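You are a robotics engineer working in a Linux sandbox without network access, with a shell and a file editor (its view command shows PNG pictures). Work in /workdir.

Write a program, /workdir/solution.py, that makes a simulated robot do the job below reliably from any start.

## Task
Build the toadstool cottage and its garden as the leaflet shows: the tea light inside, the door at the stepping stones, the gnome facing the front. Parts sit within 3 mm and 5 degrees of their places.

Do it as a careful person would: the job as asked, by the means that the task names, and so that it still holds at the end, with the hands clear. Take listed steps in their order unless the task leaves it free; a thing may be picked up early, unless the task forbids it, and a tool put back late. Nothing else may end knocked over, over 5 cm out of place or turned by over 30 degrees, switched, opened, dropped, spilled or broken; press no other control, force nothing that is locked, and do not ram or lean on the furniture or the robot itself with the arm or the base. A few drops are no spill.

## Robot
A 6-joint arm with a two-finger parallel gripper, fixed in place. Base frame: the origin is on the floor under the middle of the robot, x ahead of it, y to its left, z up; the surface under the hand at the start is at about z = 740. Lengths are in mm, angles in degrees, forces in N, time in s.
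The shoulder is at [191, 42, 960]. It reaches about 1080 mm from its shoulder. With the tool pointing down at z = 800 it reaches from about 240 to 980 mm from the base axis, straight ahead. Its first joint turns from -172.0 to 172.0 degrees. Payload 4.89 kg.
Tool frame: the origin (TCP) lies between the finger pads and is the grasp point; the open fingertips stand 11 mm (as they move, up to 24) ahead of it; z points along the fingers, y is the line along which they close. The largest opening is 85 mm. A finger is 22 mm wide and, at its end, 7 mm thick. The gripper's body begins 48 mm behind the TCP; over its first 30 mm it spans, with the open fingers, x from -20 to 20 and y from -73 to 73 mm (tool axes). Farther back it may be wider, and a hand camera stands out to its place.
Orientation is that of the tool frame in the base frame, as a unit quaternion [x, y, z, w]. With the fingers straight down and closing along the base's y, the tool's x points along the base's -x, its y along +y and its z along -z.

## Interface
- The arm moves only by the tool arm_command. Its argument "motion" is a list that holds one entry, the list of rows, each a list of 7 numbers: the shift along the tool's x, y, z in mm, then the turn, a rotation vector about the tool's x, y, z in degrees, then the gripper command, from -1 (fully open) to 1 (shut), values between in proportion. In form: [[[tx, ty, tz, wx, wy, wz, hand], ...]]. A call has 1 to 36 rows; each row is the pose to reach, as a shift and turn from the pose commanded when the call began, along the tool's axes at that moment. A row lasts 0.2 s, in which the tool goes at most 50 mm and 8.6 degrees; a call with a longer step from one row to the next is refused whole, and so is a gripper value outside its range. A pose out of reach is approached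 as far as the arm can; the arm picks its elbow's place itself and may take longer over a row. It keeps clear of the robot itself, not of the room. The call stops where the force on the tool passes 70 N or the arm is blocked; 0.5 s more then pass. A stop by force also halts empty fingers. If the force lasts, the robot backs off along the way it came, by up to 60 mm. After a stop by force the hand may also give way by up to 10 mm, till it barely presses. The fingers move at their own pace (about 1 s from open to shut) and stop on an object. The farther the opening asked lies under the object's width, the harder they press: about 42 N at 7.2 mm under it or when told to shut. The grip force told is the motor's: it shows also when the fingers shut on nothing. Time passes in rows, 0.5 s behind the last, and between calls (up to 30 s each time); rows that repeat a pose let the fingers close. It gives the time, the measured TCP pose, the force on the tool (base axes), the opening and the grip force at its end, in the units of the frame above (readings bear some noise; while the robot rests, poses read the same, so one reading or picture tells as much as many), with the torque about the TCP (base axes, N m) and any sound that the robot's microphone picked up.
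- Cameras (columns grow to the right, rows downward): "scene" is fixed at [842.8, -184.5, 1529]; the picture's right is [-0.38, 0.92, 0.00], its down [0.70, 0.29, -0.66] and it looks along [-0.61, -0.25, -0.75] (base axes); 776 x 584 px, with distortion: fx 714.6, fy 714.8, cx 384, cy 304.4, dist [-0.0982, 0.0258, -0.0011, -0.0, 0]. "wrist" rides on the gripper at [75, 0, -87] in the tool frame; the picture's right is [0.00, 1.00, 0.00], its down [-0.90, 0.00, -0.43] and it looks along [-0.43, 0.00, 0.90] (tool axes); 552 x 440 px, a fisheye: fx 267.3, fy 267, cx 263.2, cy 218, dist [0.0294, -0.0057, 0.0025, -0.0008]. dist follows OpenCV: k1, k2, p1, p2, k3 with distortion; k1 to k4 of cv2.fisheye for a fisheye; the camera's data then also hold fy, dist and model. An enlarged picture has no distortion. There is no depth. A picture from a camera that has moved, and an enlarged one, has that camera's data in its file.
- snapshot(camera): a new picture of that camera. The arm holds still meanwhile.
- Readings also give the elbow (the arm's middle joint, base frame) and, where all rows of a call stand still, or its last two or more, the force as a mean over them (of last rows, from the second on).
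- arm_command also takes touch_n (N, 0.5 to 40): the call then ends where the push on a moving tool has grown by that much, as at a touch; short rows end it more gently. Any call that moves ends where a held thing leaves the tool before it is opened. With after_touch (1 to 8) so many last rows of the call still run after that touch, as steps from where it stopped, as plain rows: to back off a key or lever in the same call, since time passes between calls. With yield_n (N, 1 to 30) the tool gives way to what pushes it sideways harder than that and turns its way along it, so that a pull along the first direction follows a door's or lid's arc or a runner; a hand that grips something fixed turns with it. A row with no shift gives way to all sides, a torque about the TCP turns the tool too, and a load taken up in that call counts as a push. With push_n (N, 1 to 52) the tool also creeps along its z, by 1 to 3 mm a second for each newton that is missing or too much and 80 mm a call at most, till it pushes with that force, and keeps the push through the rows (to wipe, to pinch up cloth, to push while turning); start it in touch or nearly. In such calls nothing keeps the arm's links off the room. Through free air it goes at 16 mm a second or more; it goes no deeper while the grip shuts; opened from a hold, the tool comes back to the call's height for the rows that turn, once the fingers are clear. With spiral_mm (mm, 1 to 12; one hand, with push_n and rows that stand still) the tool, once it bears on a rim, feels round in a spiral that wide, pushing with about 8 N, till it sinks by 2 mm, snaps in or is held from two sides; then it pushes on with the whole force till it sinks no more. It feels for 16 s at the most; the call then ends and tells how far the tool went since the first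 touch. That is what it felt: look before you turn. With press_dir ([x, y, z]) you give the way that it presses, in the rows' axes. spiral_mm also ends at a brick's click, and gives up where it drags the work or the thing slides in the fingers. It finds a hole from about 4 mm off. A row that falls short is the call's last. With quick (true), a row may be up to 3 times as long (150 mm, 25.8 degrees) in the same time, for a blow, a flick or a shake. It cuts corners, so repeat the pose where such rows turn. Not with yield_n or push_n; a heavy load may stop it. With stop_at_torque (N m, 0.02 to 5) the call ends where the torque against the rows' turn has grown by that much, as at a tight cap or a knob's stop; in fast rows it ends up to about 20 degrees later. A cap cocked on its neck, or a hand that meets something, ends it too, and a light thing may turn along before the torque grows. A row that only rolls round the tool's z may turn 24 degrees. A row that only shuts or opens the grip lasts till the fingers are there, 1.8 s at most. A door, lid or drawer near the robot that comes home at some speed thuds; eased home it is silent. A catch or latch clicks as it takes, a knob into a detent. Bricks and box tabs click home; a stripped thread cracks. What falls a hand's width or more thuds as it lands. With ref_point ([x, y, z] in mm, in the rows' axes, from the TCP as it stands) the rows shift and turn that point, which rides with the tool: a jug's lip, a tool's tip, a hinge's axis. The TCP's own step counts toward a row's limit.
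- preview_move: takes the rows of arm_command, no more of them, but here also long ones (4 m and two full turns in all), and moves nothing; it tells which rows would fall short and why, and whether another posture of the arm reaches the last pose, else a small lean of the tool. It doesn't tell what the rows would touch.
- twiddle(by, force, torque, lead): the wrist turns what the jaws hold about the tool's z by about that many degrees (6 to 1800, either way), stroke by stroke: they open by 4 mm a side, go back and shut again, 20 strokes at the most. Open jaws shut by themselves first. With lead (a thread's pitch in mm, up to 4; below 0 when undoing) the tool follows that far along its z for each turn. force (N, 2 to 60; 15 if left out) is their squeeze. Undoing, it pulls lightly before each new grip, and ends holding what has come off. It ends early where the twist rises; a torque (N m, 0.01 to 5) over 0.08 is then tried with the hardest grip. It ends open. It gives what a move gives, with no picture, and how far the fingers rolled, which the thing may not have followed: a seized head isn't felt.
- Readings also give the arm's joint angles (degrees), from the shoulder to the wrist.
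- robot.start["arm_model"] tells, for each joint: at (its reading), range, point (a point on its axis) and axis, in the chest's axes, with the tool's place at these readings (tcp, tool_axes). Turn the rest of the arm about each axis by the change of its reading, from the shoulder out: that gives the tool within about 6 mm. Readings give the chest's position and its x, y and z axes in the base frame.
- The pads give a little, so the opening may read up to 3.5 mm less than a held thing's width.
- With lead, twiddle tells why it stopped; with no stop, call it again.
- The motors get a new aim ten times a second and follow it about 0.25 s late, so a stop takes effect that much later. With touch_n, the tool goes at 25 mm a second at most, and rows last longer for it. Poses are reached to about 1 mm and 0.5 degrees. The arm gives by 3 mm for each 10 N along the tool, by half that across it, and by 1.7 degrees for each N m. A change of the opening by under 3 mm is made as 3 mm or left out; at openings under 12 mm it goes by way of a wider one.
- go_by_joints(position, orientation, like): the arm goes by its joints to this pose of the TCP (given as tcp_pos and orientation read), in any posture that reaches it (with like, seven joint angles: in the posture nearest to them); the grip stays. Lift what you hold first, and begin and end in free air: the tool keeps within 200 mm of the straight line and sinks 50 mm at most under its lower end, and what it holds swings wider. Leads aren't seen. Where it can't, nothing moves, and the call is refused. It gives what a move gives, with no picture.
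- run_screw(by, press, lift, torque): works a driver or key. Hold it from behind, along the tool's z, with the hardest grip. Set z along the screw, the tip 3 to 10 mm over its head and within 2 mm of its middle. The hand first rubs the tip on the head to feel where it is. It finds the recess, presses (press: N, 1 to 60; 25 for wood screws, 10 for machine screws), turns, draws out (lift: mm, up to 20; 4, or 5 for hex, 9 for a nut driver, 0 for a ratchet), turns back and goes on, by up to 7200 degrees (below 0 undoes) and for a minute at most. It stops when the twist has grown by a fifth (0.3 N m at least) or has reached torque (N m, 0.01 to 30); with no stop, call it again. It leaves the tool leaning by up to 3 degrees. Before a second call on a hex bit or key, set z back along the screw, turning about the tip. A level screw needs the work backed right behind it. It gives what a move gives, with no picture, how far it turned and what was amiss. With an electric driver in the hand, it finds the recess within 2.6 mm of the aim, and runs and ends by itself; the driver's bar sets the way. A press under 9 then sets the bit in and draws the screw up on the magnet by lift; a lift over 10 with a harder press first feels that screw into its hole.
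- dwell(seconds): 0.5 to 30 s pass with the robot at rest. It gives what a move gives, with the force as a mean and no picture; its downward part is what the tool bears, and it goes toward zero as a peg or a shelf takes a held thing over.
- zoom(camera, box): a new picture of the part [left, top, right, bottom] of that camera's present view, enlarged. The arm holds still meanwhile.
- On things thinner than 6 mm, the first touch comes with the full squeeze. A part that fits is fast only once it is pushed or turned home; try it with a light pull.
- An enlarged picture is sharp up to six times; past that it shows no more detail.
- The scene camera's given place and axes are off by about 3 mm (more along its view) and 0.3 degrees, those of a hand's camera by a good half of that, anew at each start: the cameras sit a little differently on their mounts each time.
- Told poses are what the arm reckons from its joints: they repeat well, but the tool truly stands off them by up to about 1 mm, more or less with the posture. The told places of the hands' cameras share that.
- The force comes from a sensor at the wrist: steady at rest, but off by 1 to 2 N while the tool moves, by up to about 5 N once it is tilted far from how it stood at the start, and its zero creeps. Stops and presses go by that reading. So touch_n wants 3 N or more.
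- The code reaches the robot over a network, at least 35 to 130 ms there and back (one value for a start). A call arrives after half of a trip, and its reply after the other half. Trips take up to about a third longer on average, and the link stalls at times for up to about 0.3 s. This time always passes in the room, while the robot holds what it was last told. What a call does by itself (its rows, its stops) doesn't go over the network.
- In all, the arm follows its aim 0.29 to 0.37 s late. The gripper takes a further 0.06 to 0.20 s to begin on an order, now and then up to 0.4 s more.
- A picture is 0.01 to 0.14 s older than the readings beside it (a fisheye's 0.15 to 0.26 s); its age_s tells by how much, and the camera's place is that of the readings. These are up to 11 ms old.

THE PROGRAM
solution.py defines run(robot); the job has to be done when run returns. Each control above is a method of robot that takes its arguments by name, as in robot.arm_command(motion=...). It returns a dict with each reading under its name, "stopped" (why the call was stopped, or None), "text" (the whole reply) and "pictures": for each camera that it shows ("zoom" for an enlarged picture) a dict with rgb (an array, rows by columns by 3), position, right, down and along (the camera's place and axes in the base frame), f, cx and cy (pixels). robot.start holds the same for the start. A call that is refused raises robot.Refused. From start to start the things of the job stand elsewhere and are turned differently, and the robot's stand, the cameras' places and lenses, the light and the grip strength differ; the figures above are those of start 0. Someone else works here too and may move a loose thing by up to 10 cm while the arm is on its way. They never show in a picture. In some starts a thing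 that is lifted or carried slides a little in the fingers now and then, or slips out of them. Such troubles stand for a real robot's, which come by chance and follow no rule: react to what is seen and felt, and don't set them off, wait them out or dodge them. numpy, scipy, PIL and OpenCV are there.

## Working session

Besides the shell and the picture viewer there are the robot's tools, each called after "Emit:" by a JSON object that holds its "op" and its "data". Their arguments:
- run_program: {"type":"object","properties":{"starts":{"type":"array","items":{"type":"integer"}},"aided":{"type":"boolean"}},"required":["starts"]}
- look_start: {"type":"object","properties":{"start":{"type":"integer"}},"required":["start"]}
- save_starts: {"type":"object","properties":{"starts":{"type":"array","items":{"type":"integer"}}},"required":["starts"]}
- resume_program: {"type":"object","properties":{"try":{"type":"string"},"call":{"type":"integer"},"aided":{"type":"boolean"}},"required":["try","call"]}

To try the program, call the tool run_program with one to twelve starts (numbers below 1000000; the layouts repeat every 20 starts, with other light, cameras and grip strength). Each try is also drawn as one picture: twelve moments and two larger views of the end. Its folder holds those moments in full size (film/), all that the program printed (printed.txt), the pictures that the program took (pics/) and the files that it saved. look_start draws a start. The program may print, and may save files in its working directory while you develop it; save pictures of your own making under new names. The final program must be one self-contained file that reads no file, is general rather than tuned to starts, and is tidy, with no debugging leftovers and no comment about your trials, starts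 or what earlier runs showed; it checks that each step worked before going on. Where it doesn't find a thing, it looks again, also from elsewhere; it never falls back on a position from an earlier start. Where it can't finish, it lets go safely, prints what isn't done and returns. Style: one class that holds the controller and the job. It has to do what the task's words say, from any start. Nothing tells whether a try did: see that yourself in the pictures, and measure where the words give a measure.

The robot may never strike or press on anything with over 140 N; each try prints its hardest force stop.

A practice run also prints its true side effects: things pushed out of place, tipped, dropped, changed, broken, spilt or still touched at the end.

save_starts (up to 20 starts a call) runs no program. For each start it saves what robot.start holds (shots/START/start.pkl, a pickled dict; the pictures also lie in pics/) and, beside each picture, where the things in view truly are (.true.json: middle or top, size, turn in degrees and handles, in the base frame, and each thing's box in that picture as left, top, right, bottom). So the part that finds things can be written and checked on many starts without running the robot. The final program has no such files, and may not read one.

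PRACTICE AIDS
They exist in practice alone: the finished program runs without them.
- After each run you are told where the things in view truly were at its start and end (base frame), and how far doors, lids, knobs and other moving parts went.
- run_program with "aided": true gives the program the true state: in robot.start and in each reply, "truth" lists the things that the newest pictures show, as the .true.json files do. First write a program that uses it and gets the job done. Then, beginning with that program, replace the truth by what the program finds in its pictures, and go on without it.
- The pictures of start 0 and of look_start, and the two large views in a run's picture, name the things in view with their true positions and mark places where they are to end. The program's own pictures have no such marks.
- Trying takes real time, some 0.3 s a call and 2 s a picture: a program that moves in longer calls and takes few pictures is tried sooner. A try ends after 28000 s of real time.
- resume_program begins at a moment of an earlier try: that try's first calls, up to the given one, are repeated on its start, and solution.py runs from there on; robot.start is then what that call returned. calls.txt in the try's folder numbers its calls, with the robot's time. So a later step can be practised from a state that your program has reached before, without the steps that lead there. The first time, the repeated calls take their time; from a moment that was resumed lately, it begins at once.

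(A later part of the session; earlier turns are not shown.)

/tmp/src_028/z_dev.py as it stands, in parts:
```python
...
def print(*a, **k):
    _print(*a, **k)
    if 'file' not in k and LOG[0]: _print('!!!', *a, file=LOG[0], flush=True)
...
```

```bash
cd /workdir; cat src/z_dev.py; ls runs/030_start2004/pics | head -20; ls *.py /tmp/*.py | head -80; nproc
```

```text
# ---- development wrapper
import warnings; warnings.filterwarnings('ignore', 'Gimbal')
import json, time as _time, traceback as _tb
np.set_printoptions(precision=2, suppress=True, linewidth=200)
LOG = [None]
def log(*a): print(*a, file=LOG[0], flush=True)
def fmt(T):
    if T is None: return 'None'
    y, p, r = Rotation.from_matrix(T[:3, :3]).as_euler('ZYX', degrees=True)
    return '(%.1f %.1f %.1f|%.1f %.1f %.1f)' % (*T[:3, 3], y, p, r)
def js(o): return o.tolist() if hasattr(o, 'tolist') else str(o)
class Rec:
    def __init__(s, robot):
        s.r = robot; s.start = robot.start; s.Refused = robot.Refused; s.n = 0; s.truth = []; s.zooms = 0; s.tn = -9
        s.f = open('replies.txt', 'w') if getattr(robot, 'replay', 0) != 1 else None
        s.ev = open('events.txt', 'w') if getattr(robot, 'replay', 0) != 1 else None
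        s.save('start', {}, robot.start)
    def save(s, name, kw, r):
        if r.get('truth') and r.get('pictures'): s.truth = r['truth']; s.tn = s.n
        if name == 'zoom': s.zooms += 1
        if s.f:
            r = dict(r); r['pictures'] = {k: {a: b for a, b in p.items() if a != 'rgb'} for k, p in (r.get('pictures') or {}).items()}
            if name != 'preview_move': r['text'] = r.get('text', '')[-150:]
            if name != 'zoom': r.pop('truth', None)
            if 'motion' in kw: kw = dict(kw, motion=[len(kw['motion'][0]), np.round(kw['motion'][0][-1], 2)])
            s.f.write(json.dumps([name, kw, r], default=js) + '\n'); s.f.flush()
    def __getattr__(s, name):
        def f(**kw):
            s.n += 1
            r = getattr(s.r, name)(**kw); s.save(name, kw, r); return r
        return f
class Dev(CottageBuilder):
    def say(s, *a): log('%4d %5.0f' % (s.robot.n, s.reading['time_s']), *a)
    def dump(s, ev, **k):
        if s.robot.ev:
            k.update(ev=ev, n=s.robot.n, mount=s.mount, told_offset=s.told_offset, mount_error=s.mount_error, cast=s.cast, plate=s.plate, pieces=[(p.kind.name, p.at) for p in s.pieces], board=s.board)
            s.robot.ev.write(json.dumps(k, default=js) + '\n'); s.robot.ev.flush()
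    def photograph(s, *a, **k):
        v = super().photograph(*a, **k); v.index = s.robot.zooms - 1; v.width = s.reading['width']; return v
    def true(s, name, T):
        if T is None or s.robot.tn < s.robot.n - 2: return ''
        c = apply(T, s.kinds[name].shape.middle)
        L = [t for t in s.robot.truth if all(w in t['name'] for w in name.split()) and 'centre' in t]
        if not L: return ''
        t = min(L, key=lambda t: np.linalg.norm(t['centre'] - c))
        return 'TRUE d=%s yaw %.0f tilt %s' % (np.round(np.array(t['centre']) - c, 1), wrap(t['yaw'] + 180), t['tilt'])
    def follow(s, path, **o):
        r = super().follow(path, **o)
        if not r: s.say('   stop', o.get('touch_n'), 'to z %.1f' % path[-1][2, 3], 'at', s.reading['tcp_pos'], s.reading['ft_force'], s.reading['width'], '' if 'touch_n' in o else (s.reading['stopped'] or '')[:80])
        return r
    def fit(s, piece, views, T, reach):
        U, m = super().fit(piece, views, T, reach)
        s.dump('fit', kind=piece.kind.name, views=[(v.index, v.width) for v in views], start=T, reach=reach, result=U, merit=m)
        s.say('  fit', piece.kind.name, [v.index for v in views], fmt(U), '%.2f' % m, 'moved', (U - T)[:3, 3], s.true(piece.kind.name, U)); return U, m
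    def candidates(s, area, thing, rests, count, piece=None):
        t = _time.time(); f = super().candidates(area, thing, rests, count, piece)
        s.say('  cand', getattr(thing, 'name', '%.0f' % thing.shape.radius), '%.1fs' % (_time.time() - t), ' '.join('%.2f%s' % (m, fmt(T)) for m, T in f[:2])); return f
    def plan(s, piece, start, places, *w):
        t = _time.time(); p = super().plan(piece, start, places, *w)
        if w: s.say('  ROUGH', p and (p.grip.width, fmt(start @ p.grip.hand)))
        if p or start is piece.at and len(places) > 1: s.say('  plan', '' if start is piece.at else 'ahead', '%.1fs' % (_time.time() - t), *(('cost %.1f' % p.cost, 'grip', fmt(p.grip.hand), p.grip.opening, 'hand', fmt(p.place @ p.grip.hand)) if p else ('NONE',))); return p
    def track(s):
        h=s.held; old=h.pose; v=super().track(); k=h.piece.kind
        s.dump('held', kind=k.name, views=[(h.view.index, h.view.width), (v.index, v.width)], start=h.first, result=h.pose, at=h.grip.at)
        d=inverse(h.first) @ h.pose
        if h.pose is old or distance(d, np.eye(4)) > .5: s.say('  SLID', [h.view.index, v.index], 'NONE' if h.pose is old else fmt(d))
        return v
    def hover(s, place, depth):
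        old=s.held.first; super().hover(place, depth); k=s.held.piece.kind
        s.say('  hover', [s.robot.zooms-1], s.reading['width'], fmt(inverse(old) @ s.held.first), s.true(k.name, s.hand @ s.held.pose))
    def watch_plate(s, p):
        old=s.plate.copy(); s.dump('watch', kind='plate', views=[(s.robot.zooms, s.reading['width'])], held=(s.held.piece.kind.name, s.held.pose), built=[(q.kind.name, q.at) for q in s.built()]); super().watch_plate(p)
        if distance(old, s.plate) > 0: s.say('  plate moved', (s.plate @ inverse(old) @ np.r_[p, 1])[:2] - p[:2], fmt(s.plate))
    def find_plate_again(s):
        super().find_plate_again(); s.say('  plate again', fmt(s.plate))
    def set_fingers(s, o):
        old = s.opening; super().set_fingers(o)
        if o < old - 1 and o < 21: s.say('   fingers', o, s.reading['width'])
    def insert(s, place, depth, rings):
        n = s.robot.zooms; r = super().insert(place, depth, rings); s.say('  seated' if r else '  NOT IN', 'tries', s.robot.zooms - n, fmt(inverse(place) @ s.hand @ s.held.pose)); return r
    def find_square(s, views, shape, g):
        T = super().find_square(views, shape, g); s.say('  square', T is not None and fmt(inverse(g[0]) @ T)); return T
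    def make_way(s, piece, views):
        s.say('  MAKE WAY', piece.kind.name, fmt(piece.at)); super().make_way(piece, views)
    def drag(s, piece):
        old = piece.at; r = super().drag(piece); s.say('  DRAG', r, (piece.at - old)[:2, 3]); return r
    def blocker(s, piece):
        r = super().blocker(piece); s.say('  BLOCKER', r and r.kind.name); return r
    def take_stock(s, area):
        old = [p.at for p in s.pieces]; super().take_stock(area)
        s.say('  stock', [(p.kind.name, fmt(p.at)) for p, T in zip(s.pieces, old) if T is not None and p.at is not T])
    def calibrate(s):
        super().calibrate(); s.say('plate', fmt(s.plate), 'mount', fmt(s.mount_error), s.mount[:3, 3], s.told_offset, s.cast)
    def find_kit(s):
        super().find_kit(); s.say('unseen', [p.kind.name for p in s.pieces if p.at is None])
    def carry_out(s, step):
        if ONLY and step.name not in ONLY:
            s.ghosts = getattr(s, 'ghosts', []) + [apply(s.plate @ step.place, s.kinds[step.name].shape.cloud)] * GHOSTS; return
        s.say('STEP', step.name, 'cpu %.0f' % _time.process_time()); super().carry_out(step)
        AFTER(s, step)
    def obstacles(s, but=None): return np.vstack([super().obstacles(but), *getattr(s, 'ghosts', [])])
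ONLY = (); GHOSTS = 1
def AFTER(s, step): pass
_print = print
def print(*a, **k):
    _print(*a, **k)
    if 'file' not in k and LOG[0]: _print('!!!', *a, file=LOG[0], flush=True)
def run(robot):
    LOG[0] = LOG[0] or open('log.txt', 'w')
    try: Dev(Rec(robot)).run()
    except Exception: log(_tb.format_exc()); raise
000_scene.json
000_scene.png
000_wrist.json
000_wrist.png
007_zoom.json
007_zoom.png
020_zoom.json
020_zoom.png
027_zoom.json
027_zoom.png
034_zoom.json
034_zoom.png
040_zoom.json
040_zoom.png
047_zoom.json
047_zoom.png
054_zoom.json
054_zoom.png
061_zoom.json
061_zoom.png
/tmp/e1.py
/tmp/e2.py
/tmp/e3.py
/tmp/e4.py
/tmp/e5.py
/tmp/e6.py
/tmp/e7.py
/tmp/final_028.py
/tmp/fix.py
/tmp/sol_prev.py
calls.py
dev.py
dr.py
ed.py
geo.py
gy.py
gy2.py
lib0.py
ov.py
reg.py
rp.py
side.py
slips.py
solution.py
srch.py
st.py
t1.py
t10.py
t11.py
t12.py
t13.py
t14.py
t15.py
t16.py
t17.py
t18.py
t19.py
t2.py
t20.py
t21.py
t22.py
t23.py
t24.py
t25.py
t26.py
t27.py
t28.py
t29.py
t3.py
t30.py
t31.py
t32.py
t33.py
t4.py
t5.py
t6.py
t7.py
t8.py
t9.py
trk.py
trk2.py
trk3.py
x_drop.py
x_gnome.py
x_rough.py
2
```

```bash
cd /workdir; grep -n "zoom" runs/030_start2004/calls.txt | awk '{printf "%s:%s ", $1, $2}' | sed 's/[0-9]*:\([0-9]*\):/\1:/g' | cut -c1-3000; echo; sed -n 228,482p solution.py
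```

```text
6:7.1 17:22.5 23:25.9 29:31.1 35:34.5 41:39.9 47:43.3 53:49.5 58:52.4 63:55.3 68:58.3 73:61.0 78:63.9 83:66.5 88:69.6 94:103.4 100:108.5 107:113.3 115:125.8 122:133.4 123:133.7 140:155.3 146:160.2 152:164.7 158:169.7 165:175.3 176:191.3 183:199.0 184:199.4 200:219.7 206:224.7 212:231.7 217:236.8 224:241.7 235:257.5 242:264.9 243:265.3 257:283.9 263:289.0 270:296.7 275:301.8 282:307.4 293:323.2 300:331.4 301:331.8 312:347.1 318:352.1 324:356.0 330:360.7 338:366.3 349:380.5 356:387.6 357:387.9 372:405.8 377:410.5 383:414.7 389:420.5 395:427.8 400:430.3 405:432.8 410:435.3 416:439.9 422:445.7 428:454.5 433:457.4 438:460.4 443:463.2 448:466.0 453:468.9 458:471.6 464:475.5 470:509.6 476:515.2 482:521.6 488:526.7 494:534.7 500:542.8 506:547.6 512:555.5 518:561.0 524:566.5 530:572.9 540:589.3 545:595.1 550:598.3 555:601.4 568:606.0 574:610.5 579:613.6 584:616.7 590:630.5 595:635.2 601:643.3 607:660.7 613:666.2 619:673.9 625:679.4 633:689.5 640:699.5 646:705.7 647:706.0 662:728.8 668:733.5 674:737.6 679:741.5 686:745.8 697:760.6 703:768.0 704:768.3 719:791.2 725:796.2 731:800.2 737:804.9 745:815.8 754:828.5 760:836.0 761:836.2 776:859.2 782:863.9 788:868.6 794:873.4 800:880.7 806:892.9 811:897.6 818:904.4 824:911.0 830:915.9 836:922.0 843:929.9 854:944.5 860:950.7 861:951.0 872:970.3 878:975.0 884:980.0 889:984.4 894:986.9 900:992.0 906:996.8 912:1004.3 920:1039.0 937:1061.0 943:1067.5 948:1070.1 953:1072.6 958:1075.1 964:1094.4 970:1099.1 975:1105.0 981:1124.6 987:1131.9 993:1137.9 999:1160.7 1005:1165.4 1011:1171.0 1017:1182.4 1023:1187.2 1030:1193.7 1037:1210.0 1048:1225.0 1054:1230.2 1055:1230.6 1061:1234.5 1073:1252.0 1078:1254.7 1083:1257.2 1089:1267.3 1095:1272.3 1101:1280.4 1109:1309.4 1126:1331.7 1131:1336.8 1137:1343.9 1143:1368.4 1148:1371.1 1153:1373.5 1158:1376.0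 1164:1399.2 1170:1406.3 1176:1412.4 1182:1434.8 1188:1439.7 1194:1447.8 1200:1467.7 1205:1473.3 1211:1479.5 1217:1493.3 1223:1498.1 1230:1507.8 1238:1529.7 1247:1542.5 1253:1547.7 1254:1547.9 1260:1551.6 1275:1572.2 1280:1575.0 1285:1577.5 1291:1594.2 1297:1599.2 1303:1606.9 1311:1636.0 1328:1658.4 1333:1663.4 1339:1669.4 1346:1691.2 1357:1706.7 1363:1712.1 1364:1712.4 1370:1716.2 1387:1738.8 1392:1741.8 1397:1744.2 1403:1756.4 1409:1760.1 1414:1762.5 1419:1765.0 1424:1767.5 1430:1790.2 1435:1795.1 1441:1801.0 1447:1822.8 1453:1827.6 1459:1833.5 1465:1855.1 1471:1860.6 1476:1866.3 1482:1886.9 1488:1891.9 1494:1898.5 1500:1926.6 1505:1929.7 1510:1932.6 1515:1935.5 1520:1938.2 1525:1941.1 1530:1944.9 1535:1947.8 1542:1955.5 1558:1978.3 1564:1983.3 1570:1990.0 1576:2022.1 1581:2024.7 1586:2027.1 1591:2029.6 1597:2050.7 1603:2056.1 1609:2062.5 1615:2087.7 1621:2092.0 1627:2097.8 1632:2116.1 1638:2121.0 1644:2127.4 1650:2151.2 1655:2154.2 1660:2157.1 1665:2160.0 1670:2162.7 1675:2165.6 1680:2170.0 1685:2172.9 1692:2179.6 1706:2199.8 1711:2204.7 1716:2210.4 1722:2233.5 1727:2235.9 1732:2238.5 1737:2241.0 1743:2259.8 1749:2264.6 1755:2271.1 1761:2287.1 1767:2291.7 1773:2299.4 1779:2313.7 1


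# -------------------------------------------------------------------------------------------- the kit
# A piece's frame has its origin under its middle and z up; the gnome and the door face along y.

CORNERS = np.array([(1, 1), (1, -1), (-1, -1), (-1, 1)])
PEG = 12.0
PLATE_THICKNESS = 19.0
BOARD_THICKNESS = 6.7
BOARD_HALF = (300, 285)
LAWN_MIDDLE = (-52, 12.15)
LAWN_HALF = (113, 73.15)
LEAFLET_HALF = 207
POST_HOLES = [(38, -38), (-38, -38), (38, 38), (-38, 38)]
FENCE_HOLES = [(-153, 20), (-153, 56), (-134, 72), (-98, 72)]
TRUNK_HOLE = (-124, -24)
GNOME_HOLE = (-76, 50)
POST_HEIGHT = 67.0
RECESS_DEPTH = 6.5


def plate_holes():
    return [round_hole(0, 0, 19.4), round_hole(*TRUNK_HOLE, 6.35), square_hole(*GNOME_HOLE, 4),
            *(square_hole(x, y, 5) for x, y in POST_HOLES), *(round_hole(x, y, 3.4) for x, y in FENCE_HOLES)]


def plate_solids():
    """The base plate, about the middle of the tea light's recess at the level of the lawn."""
    corners = LAWN_MIDDLE + CORNERS * np.subtract(LAWN_HALF, 11.5)
    outline = np.vstack([lathe([(11.5, 0)], x, y)[:, :2] for x, y in corners])
    oval = lathe([(1, 0)])[:, :2] * (10.5, 7.3)
    return [solid(slab(outline, -PLATE_THICKNESS, -0.6), "rack", 2.5), solid(slab(outline, -0.6, 0), "lawn", 2.5),
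            *(solid(slab(oval + at, 0, 0.15), "grey") for at in ((0, 55), (-5, 72))), *plate_holes()]


def post_solids():
    rails = [box((3.45 * x, 8.9 * x), (3.45 * y, 8.9 * y), (PEG, 79)) for x in (-1, 1) for y in (-1, 1)]
    return [solid(square_peg(4.6, PEG), "wood"), *(solid(rail, "wood", 1.2) for rail in rails),
            solid(box((-4.6, 4.6), (-4.6, 4.6), (PEG, 79)), "wood", 1.2),
            solid(lathe([(3.4, 79), (3.4, 86), (2.4, 87)], sides=16), "wood", 0.7)]


def tea_light_solids():
    return [solid(lathe([(17.5, 0), (18.2, 0.7), (18.2, 16.5), (17.5, 17.2)], sides=32), "white"),
            solid(lathe([(2, 18), (3.9, 23), (3, 28), (0.6, 34)], sides=12), "yellow")]


def arch(half, foot, top, proud, colour):
    a = np.radians(np.arange(0, 181, 15))
    outline = [(-half, foot), (half, foot), *zip(half * np.cos(a), top - half + half * np.sin(a))]
    return solid([(x, y, z) for x, z in outline for y in (-proud, proud)], colour)


def wall_solids(door):
    sheet = solid(box((-33, 33), (-3, 3), (0, 64)), "cream", 1.2)
    if door:
        return [sheet, arch(15, 0.5, 47, 3.15, "bark"), arch(4.7, 30, 39.5, 3.3, "yellow")]
    return [sheet, arch(12, 25, 54, 3.15, "bark"), arch(10, 27, 52, 3.3, "yellow")]


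def frame_solids():
    """Sectors round the middle hole, with the peg holes marked on both faces."""
    a = np.radians(np.arange(0, 361, 15))
    spokes = np.c_[np.cos(a), np.sin(a)]
    rim = 50 * spokes / np.abs(spokes).max(1, keepdims=True)
    sectors = [solid(slab([*(26.95 * spokes[k:k + 2]), *rim[k:k + 2]], 0, 10), "board", 1.2) for k in range(24)]
    for s in sectors:
        s.edges = s.edges[(np.abs(s.edges[:, :2]).max(1) > 49.9) & (np.abs(s.edges[:, 5]) < 0.5)
                          | (np.hypot(*s.edges[:, :2].T) < 27.0) & (np.abs(s.edges[:, 5]) < 0.5)]
    return sectors + [round_hole(x, y, 3.8, z) for x, y in POST_HOLES for z in (-0.15, 10)]


def dome_height(r):
    return 9 + 45 * np.sqrt(1 - (r / 70.2) ** 2)


def roof_solids():
    radii = 70.2 * np.sin(np.radians(np.arange(9, 90.1, 9)).clip(0, 1.5707))
    solids = [solid(lathe([(69, 6), *zip(radii, dome_height(radii))], sides=48), "red", 2),
              solid(lathe([(25, 0), (26, 1), (26, 6)], sides=32), "wood", 2),
              solid(lathe([(11, 52), (11, 74)]), "bark"), round_hole(0, 0, 3.4, 74)]
    for k in range(12):
        r, radial = (33, 7.8) if k % 2 == 0 else (57, 6.6)
        spot = np.vstack([lathe([(s, 0)], sides=16)[:, :2] for s in (0.5, 1)]) * (radial, 8.4) + (r, 0)
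        skin = np.c_[spot, dome_height(np.hypot(*spot.T)) + 0.3]
        solids.append(solid(apply(pose(yaw=30 * k), np.vstack([skin, [0.9 * r, 0, dome_height(r) - 5]])), "white"))
    return solids


def puff_solids():
    balls = [ball(0, 0, 18, 6.2), ball(-1.75, 0.4, 25.5, 8.7), ball(2.45, -0.5, 35, 7.2)]
    return [solid(round_peg(2.9, 13), "wood", 0.6), *(solid(corners, "wool", 0.7) for corners in balls)]


def trunk_solids():
    return [solid(round_peg(5.9, 32), "bark", 0.8),
            solid(lathe([(3.4, 32), (3.4, 82), (2.4, 83)], sides=16), "bark", 0.8)]


def tier_solids(radius, top_radius, height):
    profile = [(radius - 2, 0), (radius - 0.6, 1), (radius, 3.5), (radius, 8.6), (top_radius + 0.5, height - 0.5),
               (top_radius - 1, height)]
    cone = solid(lathe(profile, sides=32), "fir")
    ends = (-0.15, height) if top_radius > 4 else (-0.15,)
    return [cone, *(round_hole(0, 0, 3.75, z) for z in ends)]


def fence_solids():
    picket = [(-3.55, PEG), (3.55, PEG), (-3.55, 37), (3.55, 37), (-0.5, 42), (0.5, 42)]
    pickets = [[(at + x, y, z) for x, z in picket for y in (-3, 3)] for at in (-18, -6, 6, 18)]
    rails = [box((-24.1, 24.1), (-1.5, 1.5), (z - 2, z + 2)) for z in (20, 31)]
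    return [solid(corners, "white", 0.8) for corners in (*pickets, *rails, *(round_peg(3, PEG, x) for x in (-18, 18)))]


def gnome_solids():
    beard = [(12.7 * np.sin(a), 12.7 * np.cos(a), z) for z in np.linspace(16.5, 36.5, 6)
             for a in np.linspace(-1, 1, 9) * (z - 16.3) / 20.5]
    return [solid(square_peg(3.5, PEG), "wood", 0.7),
            solid(lathe([(11.3, PEG), (12.2, 13.5), (12.2, 28), (11.3, 36.6)]), "blue", 0.7),
            solid(lathe([(11.3, 36.6), (0.9, 62.5)]), "orange", 0.7),
            solid([*beard, (0, 0, 26)], "cream", 0.5), solid(ball(0, 11.8, 33.5, 3.7), "pink", 0.4)]


def grounded(shape, T):
    """The pose T, shifted so that the body's middle is over the origin and its lowest point at z = 0."""
    return shifted(T, -np.r_[apply(T, shape.middle)[:2], apply(T, shape.cloud)[:, 2].min()])


def tipped(shape, roll, pitch):
    return grounded(shape, pose(pitch=pitch) @ pose(yaw=roll))


def lying_poses(shape, rolls):
    """The ways in which the body comes to rest on a flat surface, other than upright."""
    centre = shape.skin[:, :3].mean(0)
    rests = []
    for roll in rolls:
        poses = [tipped(shape, roll, pitch) for pitch in range(40, 184, 2)]
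        heights = np.array([apply(T, centre)[2] for T in poses])
        for k in range(1, len(poses) - 1):
            if heights[k] == heights[max(0, k - 5):k + 6].min() and (k < 65 or roll == rolls[0]):
                rests.append(poses[k])
    return rests


def pinch(at, width, bite, direction=0, play=90, cost=0.0, least=1.0, bias=0.0, endwise=False):
    """A place to grip a piece.

    at: the middle of the grip; width: the piece's width there; bite, least: how far the fingertips should
    and must reach past the middle; direction: the closing line's turn from y, which may vary by the play;
    bias: what it costs to vary it by 30 degrees; endwise: the fingers close along z instead.
    """
    return Record(at=at, axes=pose(*at, roll=90 * endwise), width=width, bite=bite, direction=direction, play=play,
                  cost=cost, least=least, bias=bias)


def kind(name, solids, turns, pinches, rolls=(0,), soft=False, slots=(), reversible=False):
    """A sort of piece.

    turns: how many turns about its axis look alike (0 for a round piece); rolls: the turns about that
    axis with which it may lie; soft: it gives in a grip; slots: the kinds in whose slots it is stood up, if it
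    is too slim to stand alone; reversible: it is the same upside down.
    """
    shape = body(solids)
    leaning = [tipped(shape, roll, pitch) for roll in rolls[::2] for pitch in range(14, 90 if reversible else 170, 14)]
    return Record(name=name, shape=shape, turns=turns, pinches=pinches, soft=soft, slots=slots,
                  lying=[] if reversible else lying_poses(shape, rolls), leaning=leaning)


def make_kinds():
    """All sorts of pieces, the ones that are easiest to tell coming first."""
    post = [pinch((0, 0, z), 18, 10, a, 0, cost, -5)
            for a in (0, 90) for z, cost in ((56, 0), (72, 2), (36, 3), (20, 5))]
    wall_slots = ("door wall", "window wall")
    wall = [pinch((0, 0, 50), 6, 10, play=0), *(pinch((0, 0, z), 66, 6, 90, 0, 8) for z in (44, 26)),
            *(pinch((x, 0, 32), 64, 6, play=0, cost=12 + abs(x) / 5, endwise=True) for x in (0, -12, 12))]
    frame = [pinch(apply(pose(yaw=a), (0, 38.4, 5)), 23, 8, a, 0) for a in range(0, 360, 90)]
    trunk = [pinch((0, 0, 26), 11.8, 8), pinch((0, 0, 60), 6.8, 10, cost=4)]
    fence = [pinch((0, 0, 30), 6, 8, play=0), pinch((0, 0, 31), 48.2, 4, 90, 0, 8)]
    gnome = [pinch((0, 0, 23), 24, 7, 90, bias=0.73)]
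    puff = [pinch((-1.75, 0.4, 25.5), 17, 5, bias=4)]
    return {k.name: k for k in (
        kind("roof", roof_solids(), 6, [pinch((0, 0, 65), 22, 8)]),
        kind("ceiling frame", frame_solids(), 4, frame, reversible=True),
        kind("door wall", wall_solids(True), 2, wall, (90,), slots=wall_slots),
        kind("window wall", wall_solids(False), 2, wall, (90,), slots=wall_slots),
        kind("post", post_solids(), 4, post, slots=["post"]),
        kind("tea light", tea_light_solids(), 0, [pinch((0, 0, 13), 36.4, 4.5)]),
        kind("large fir tier", tier_solids(27.2, 14.4, 22), 0, [pinch((0, 0, 5.5), 54, 3.5)]),
        kind("middle fir tier", tier_solids(22.2, 11.5, 20), 0, [pinch((0, 0, 5.5), 44, 3.5)]),
        kind("top fir tier", tier_solids(16.2, 2.1, 28), 0, [pinch((0, 0, 5.5), 32, 3.5)]),
        kind("fence", fence_solids(), 2, fence, (90,), slots=["fence"]),
        kind("gnome", gnome_solids(), 1, gnome, range(0, 360, 45), soft=True, slots=["fir trunk"]),
        kind("fir trunk", trunk_solids(), 0, trunk, slots=["fir trunk"]),
        kind("smoke puff", puff_solids(), 1, puff, range(0, 360, 90), slots=["smoke puff"]))}


def make_racks(kinds):
    """The racks that the pieces come in.  A slot is a kind's name and the pose in which that kind stands."""
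    def rack(turns, bars, slots, spare=(), covered=False):
        bare = body([solid(bar, "rack", 2) for bar in bars])
        loaded = body(bare.solids + [placed(s, T) for name, T in slots for s in kinds[name].shape.solids])
        return Record(bare=bare, shape=loaded, cue=loaded if covered else bare, turns=turns, slots=[*slots, *spare])

    def row(*items):
        return [(name, pose(x, y, 3)) for name, x, y in items]

    return [rack(1, [box((-143, 143), (-16, 16), (0, 15))],
                 row(("fence", -111, 0), ("fence", -33, 0), ("fir trunk", 125, 0)),
                 row(("gnome", 33.3, 0), ("smoke puff", 80, 0))),
            rack(2, [box((-93, 93), (-17.8, 17.8), (0, 15))], row(*(("post", x, 0) for x in (-75, -25, 25, 75)))),
            rack(1, [box((-45, 45), (-75, 75), (0, 13))],
                 row(("door wall", 0, 57), *(("window wall", 0, y) for y in (19, -19, -57)))),
            rack(2, [box((x - 3.8, x + 3.8), (-60, 60), (0, 9)) for x in (-25, 25)],
                 [("ceiling frame", pose(z=9))], covered=True)]


def make_board():
    """The board under the kit; only the skin along its rim tells where it lies."""
    sheet = solid(box(*((-half, half) for half in BOARD_HALF), (-BOARD_THICKNESS, 0)), "board", 4)
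    sheet.skin = sheet.skin[(np.abs(sheet.skin[:, :2]) - BOARD_HALF).max(1) > -12]
    return body([sheet])


def make_leaflet():
    return body([solid(apply(pose(roll=29), box((-LEAFLET_HALF, LEAFLET_HALF), (-2, 0), (0, 302))), "white", 3)])


def make_steps():
    """The leaflet's steps: the kind, its place on the plate, how far it slides in, and the steps that bear it."""
    steps = []

    def add(name, place, depth, hosts=()):
        steps.append(Record(name=name, place=place, depth=depth, hosts=hosts, piece=None))
        return steps[-1]

    posts = [add("post", pose(x, y, -PEG), PEG) for x, y in POST_HOLES]
    add("tea light", pose(z=-RECESS_DEPTH), RECESS_DEPTH)
    for name, a, b, yaw in (("window wall", 0, 1, 180), ("window wall", 0, 2, -90), ("window wall", 1, 3, 90),
                            ("door wall", 2, 3, 0)):
        add(name, pose(*np.add(POST_HOLES[a], POST_HOLES[b]) / 2, 0, yaw), POST_HEIGHT, (posts[a], posts[b]))
    frame = add("ceiling frame", pose(z=POST_HEIGHT), 8, posts)
    roof = add("roof", pose(z=POST_HEIGHT + 0.5), 9.5, (frame,))
    add("smoke puff", pose(z=POST_HEIGHT + 74.5 - PEG), PEG, (roof,))
    trunk = add("fir trunk", pose(*TRUNK_HOLE, -14), 14)
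    for name, height in (("large fir tier", 18), ("middle fir tier", 40), ("top fir tier", 60)):
        add(name, pose(*TRUNK_HOLE, height), 69 - height, (trunk,))
    for first, yaw in ((0, 90), (2, 0)):
        add("fence", pose(*np.mean(FENCE_HOLES[first:first + 2], 0), -PEG, yaw), PEG)
    add("gnome", pose(*GNOME_HOLE, -PEG), PEG)
    return steps

# --------------------------------------------------------------------------------------------- vision

FAINT_EDGE = 0.008
CELL = 2.5
```

```bash
cd /workdir; cat > sheet2.py <<'E'
import sys,glob,os,cv2,numpy as np
d,a,b,out=sys.argv[1],int(sys.argv[2]),int(sys.argv[3]),sys.argv[4]
W=int(sys.argv[5]) if len(sys.argv)>5 else 200
fs=sorted(glob.glob(d+'/pics/*_zoom.png'),key=lambda f:int(os.path.basename(f).split('_')[0]))
calls=[int(l.split()[0]) for l in open(d+'/calls.txt') if 'zoom' in l]
ims=[]
for k,(f,c) in enumerate(zip(fs,calls)):
    if a<=c<=b:
        im=cv2.imread(f); s=W/max(im.shape[:2]); im=cv2.resize(im,None,fx=s,fy=s,interpolation=cv2.INTER_AREA)
        t=np.zeros((W,W,3),np.uint8); t[:im.shape[0],:im.shape[1]]=im
        cv2.putText(t,'%d c%d'%(k,c),(2,14),0,0.5,(0,255,255),2); ims.append(t)
n=1600//W
while len(ims)%n: ims.append(np.zeros((W,W,3),np.uint8))
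cv2.imwrite(out,np.vstack([np.hstack(ims[i:i+n]) for i in range(0,len(ims),n)]))
print(len(fs),len(calls))
E
python sheet2.py runs/030_start2004 372 661 /tmp/s1.png; python sheet2.py runs/030_start2004 662 1001 /tmp/s2.png
```

```text
347 347
347 347
```

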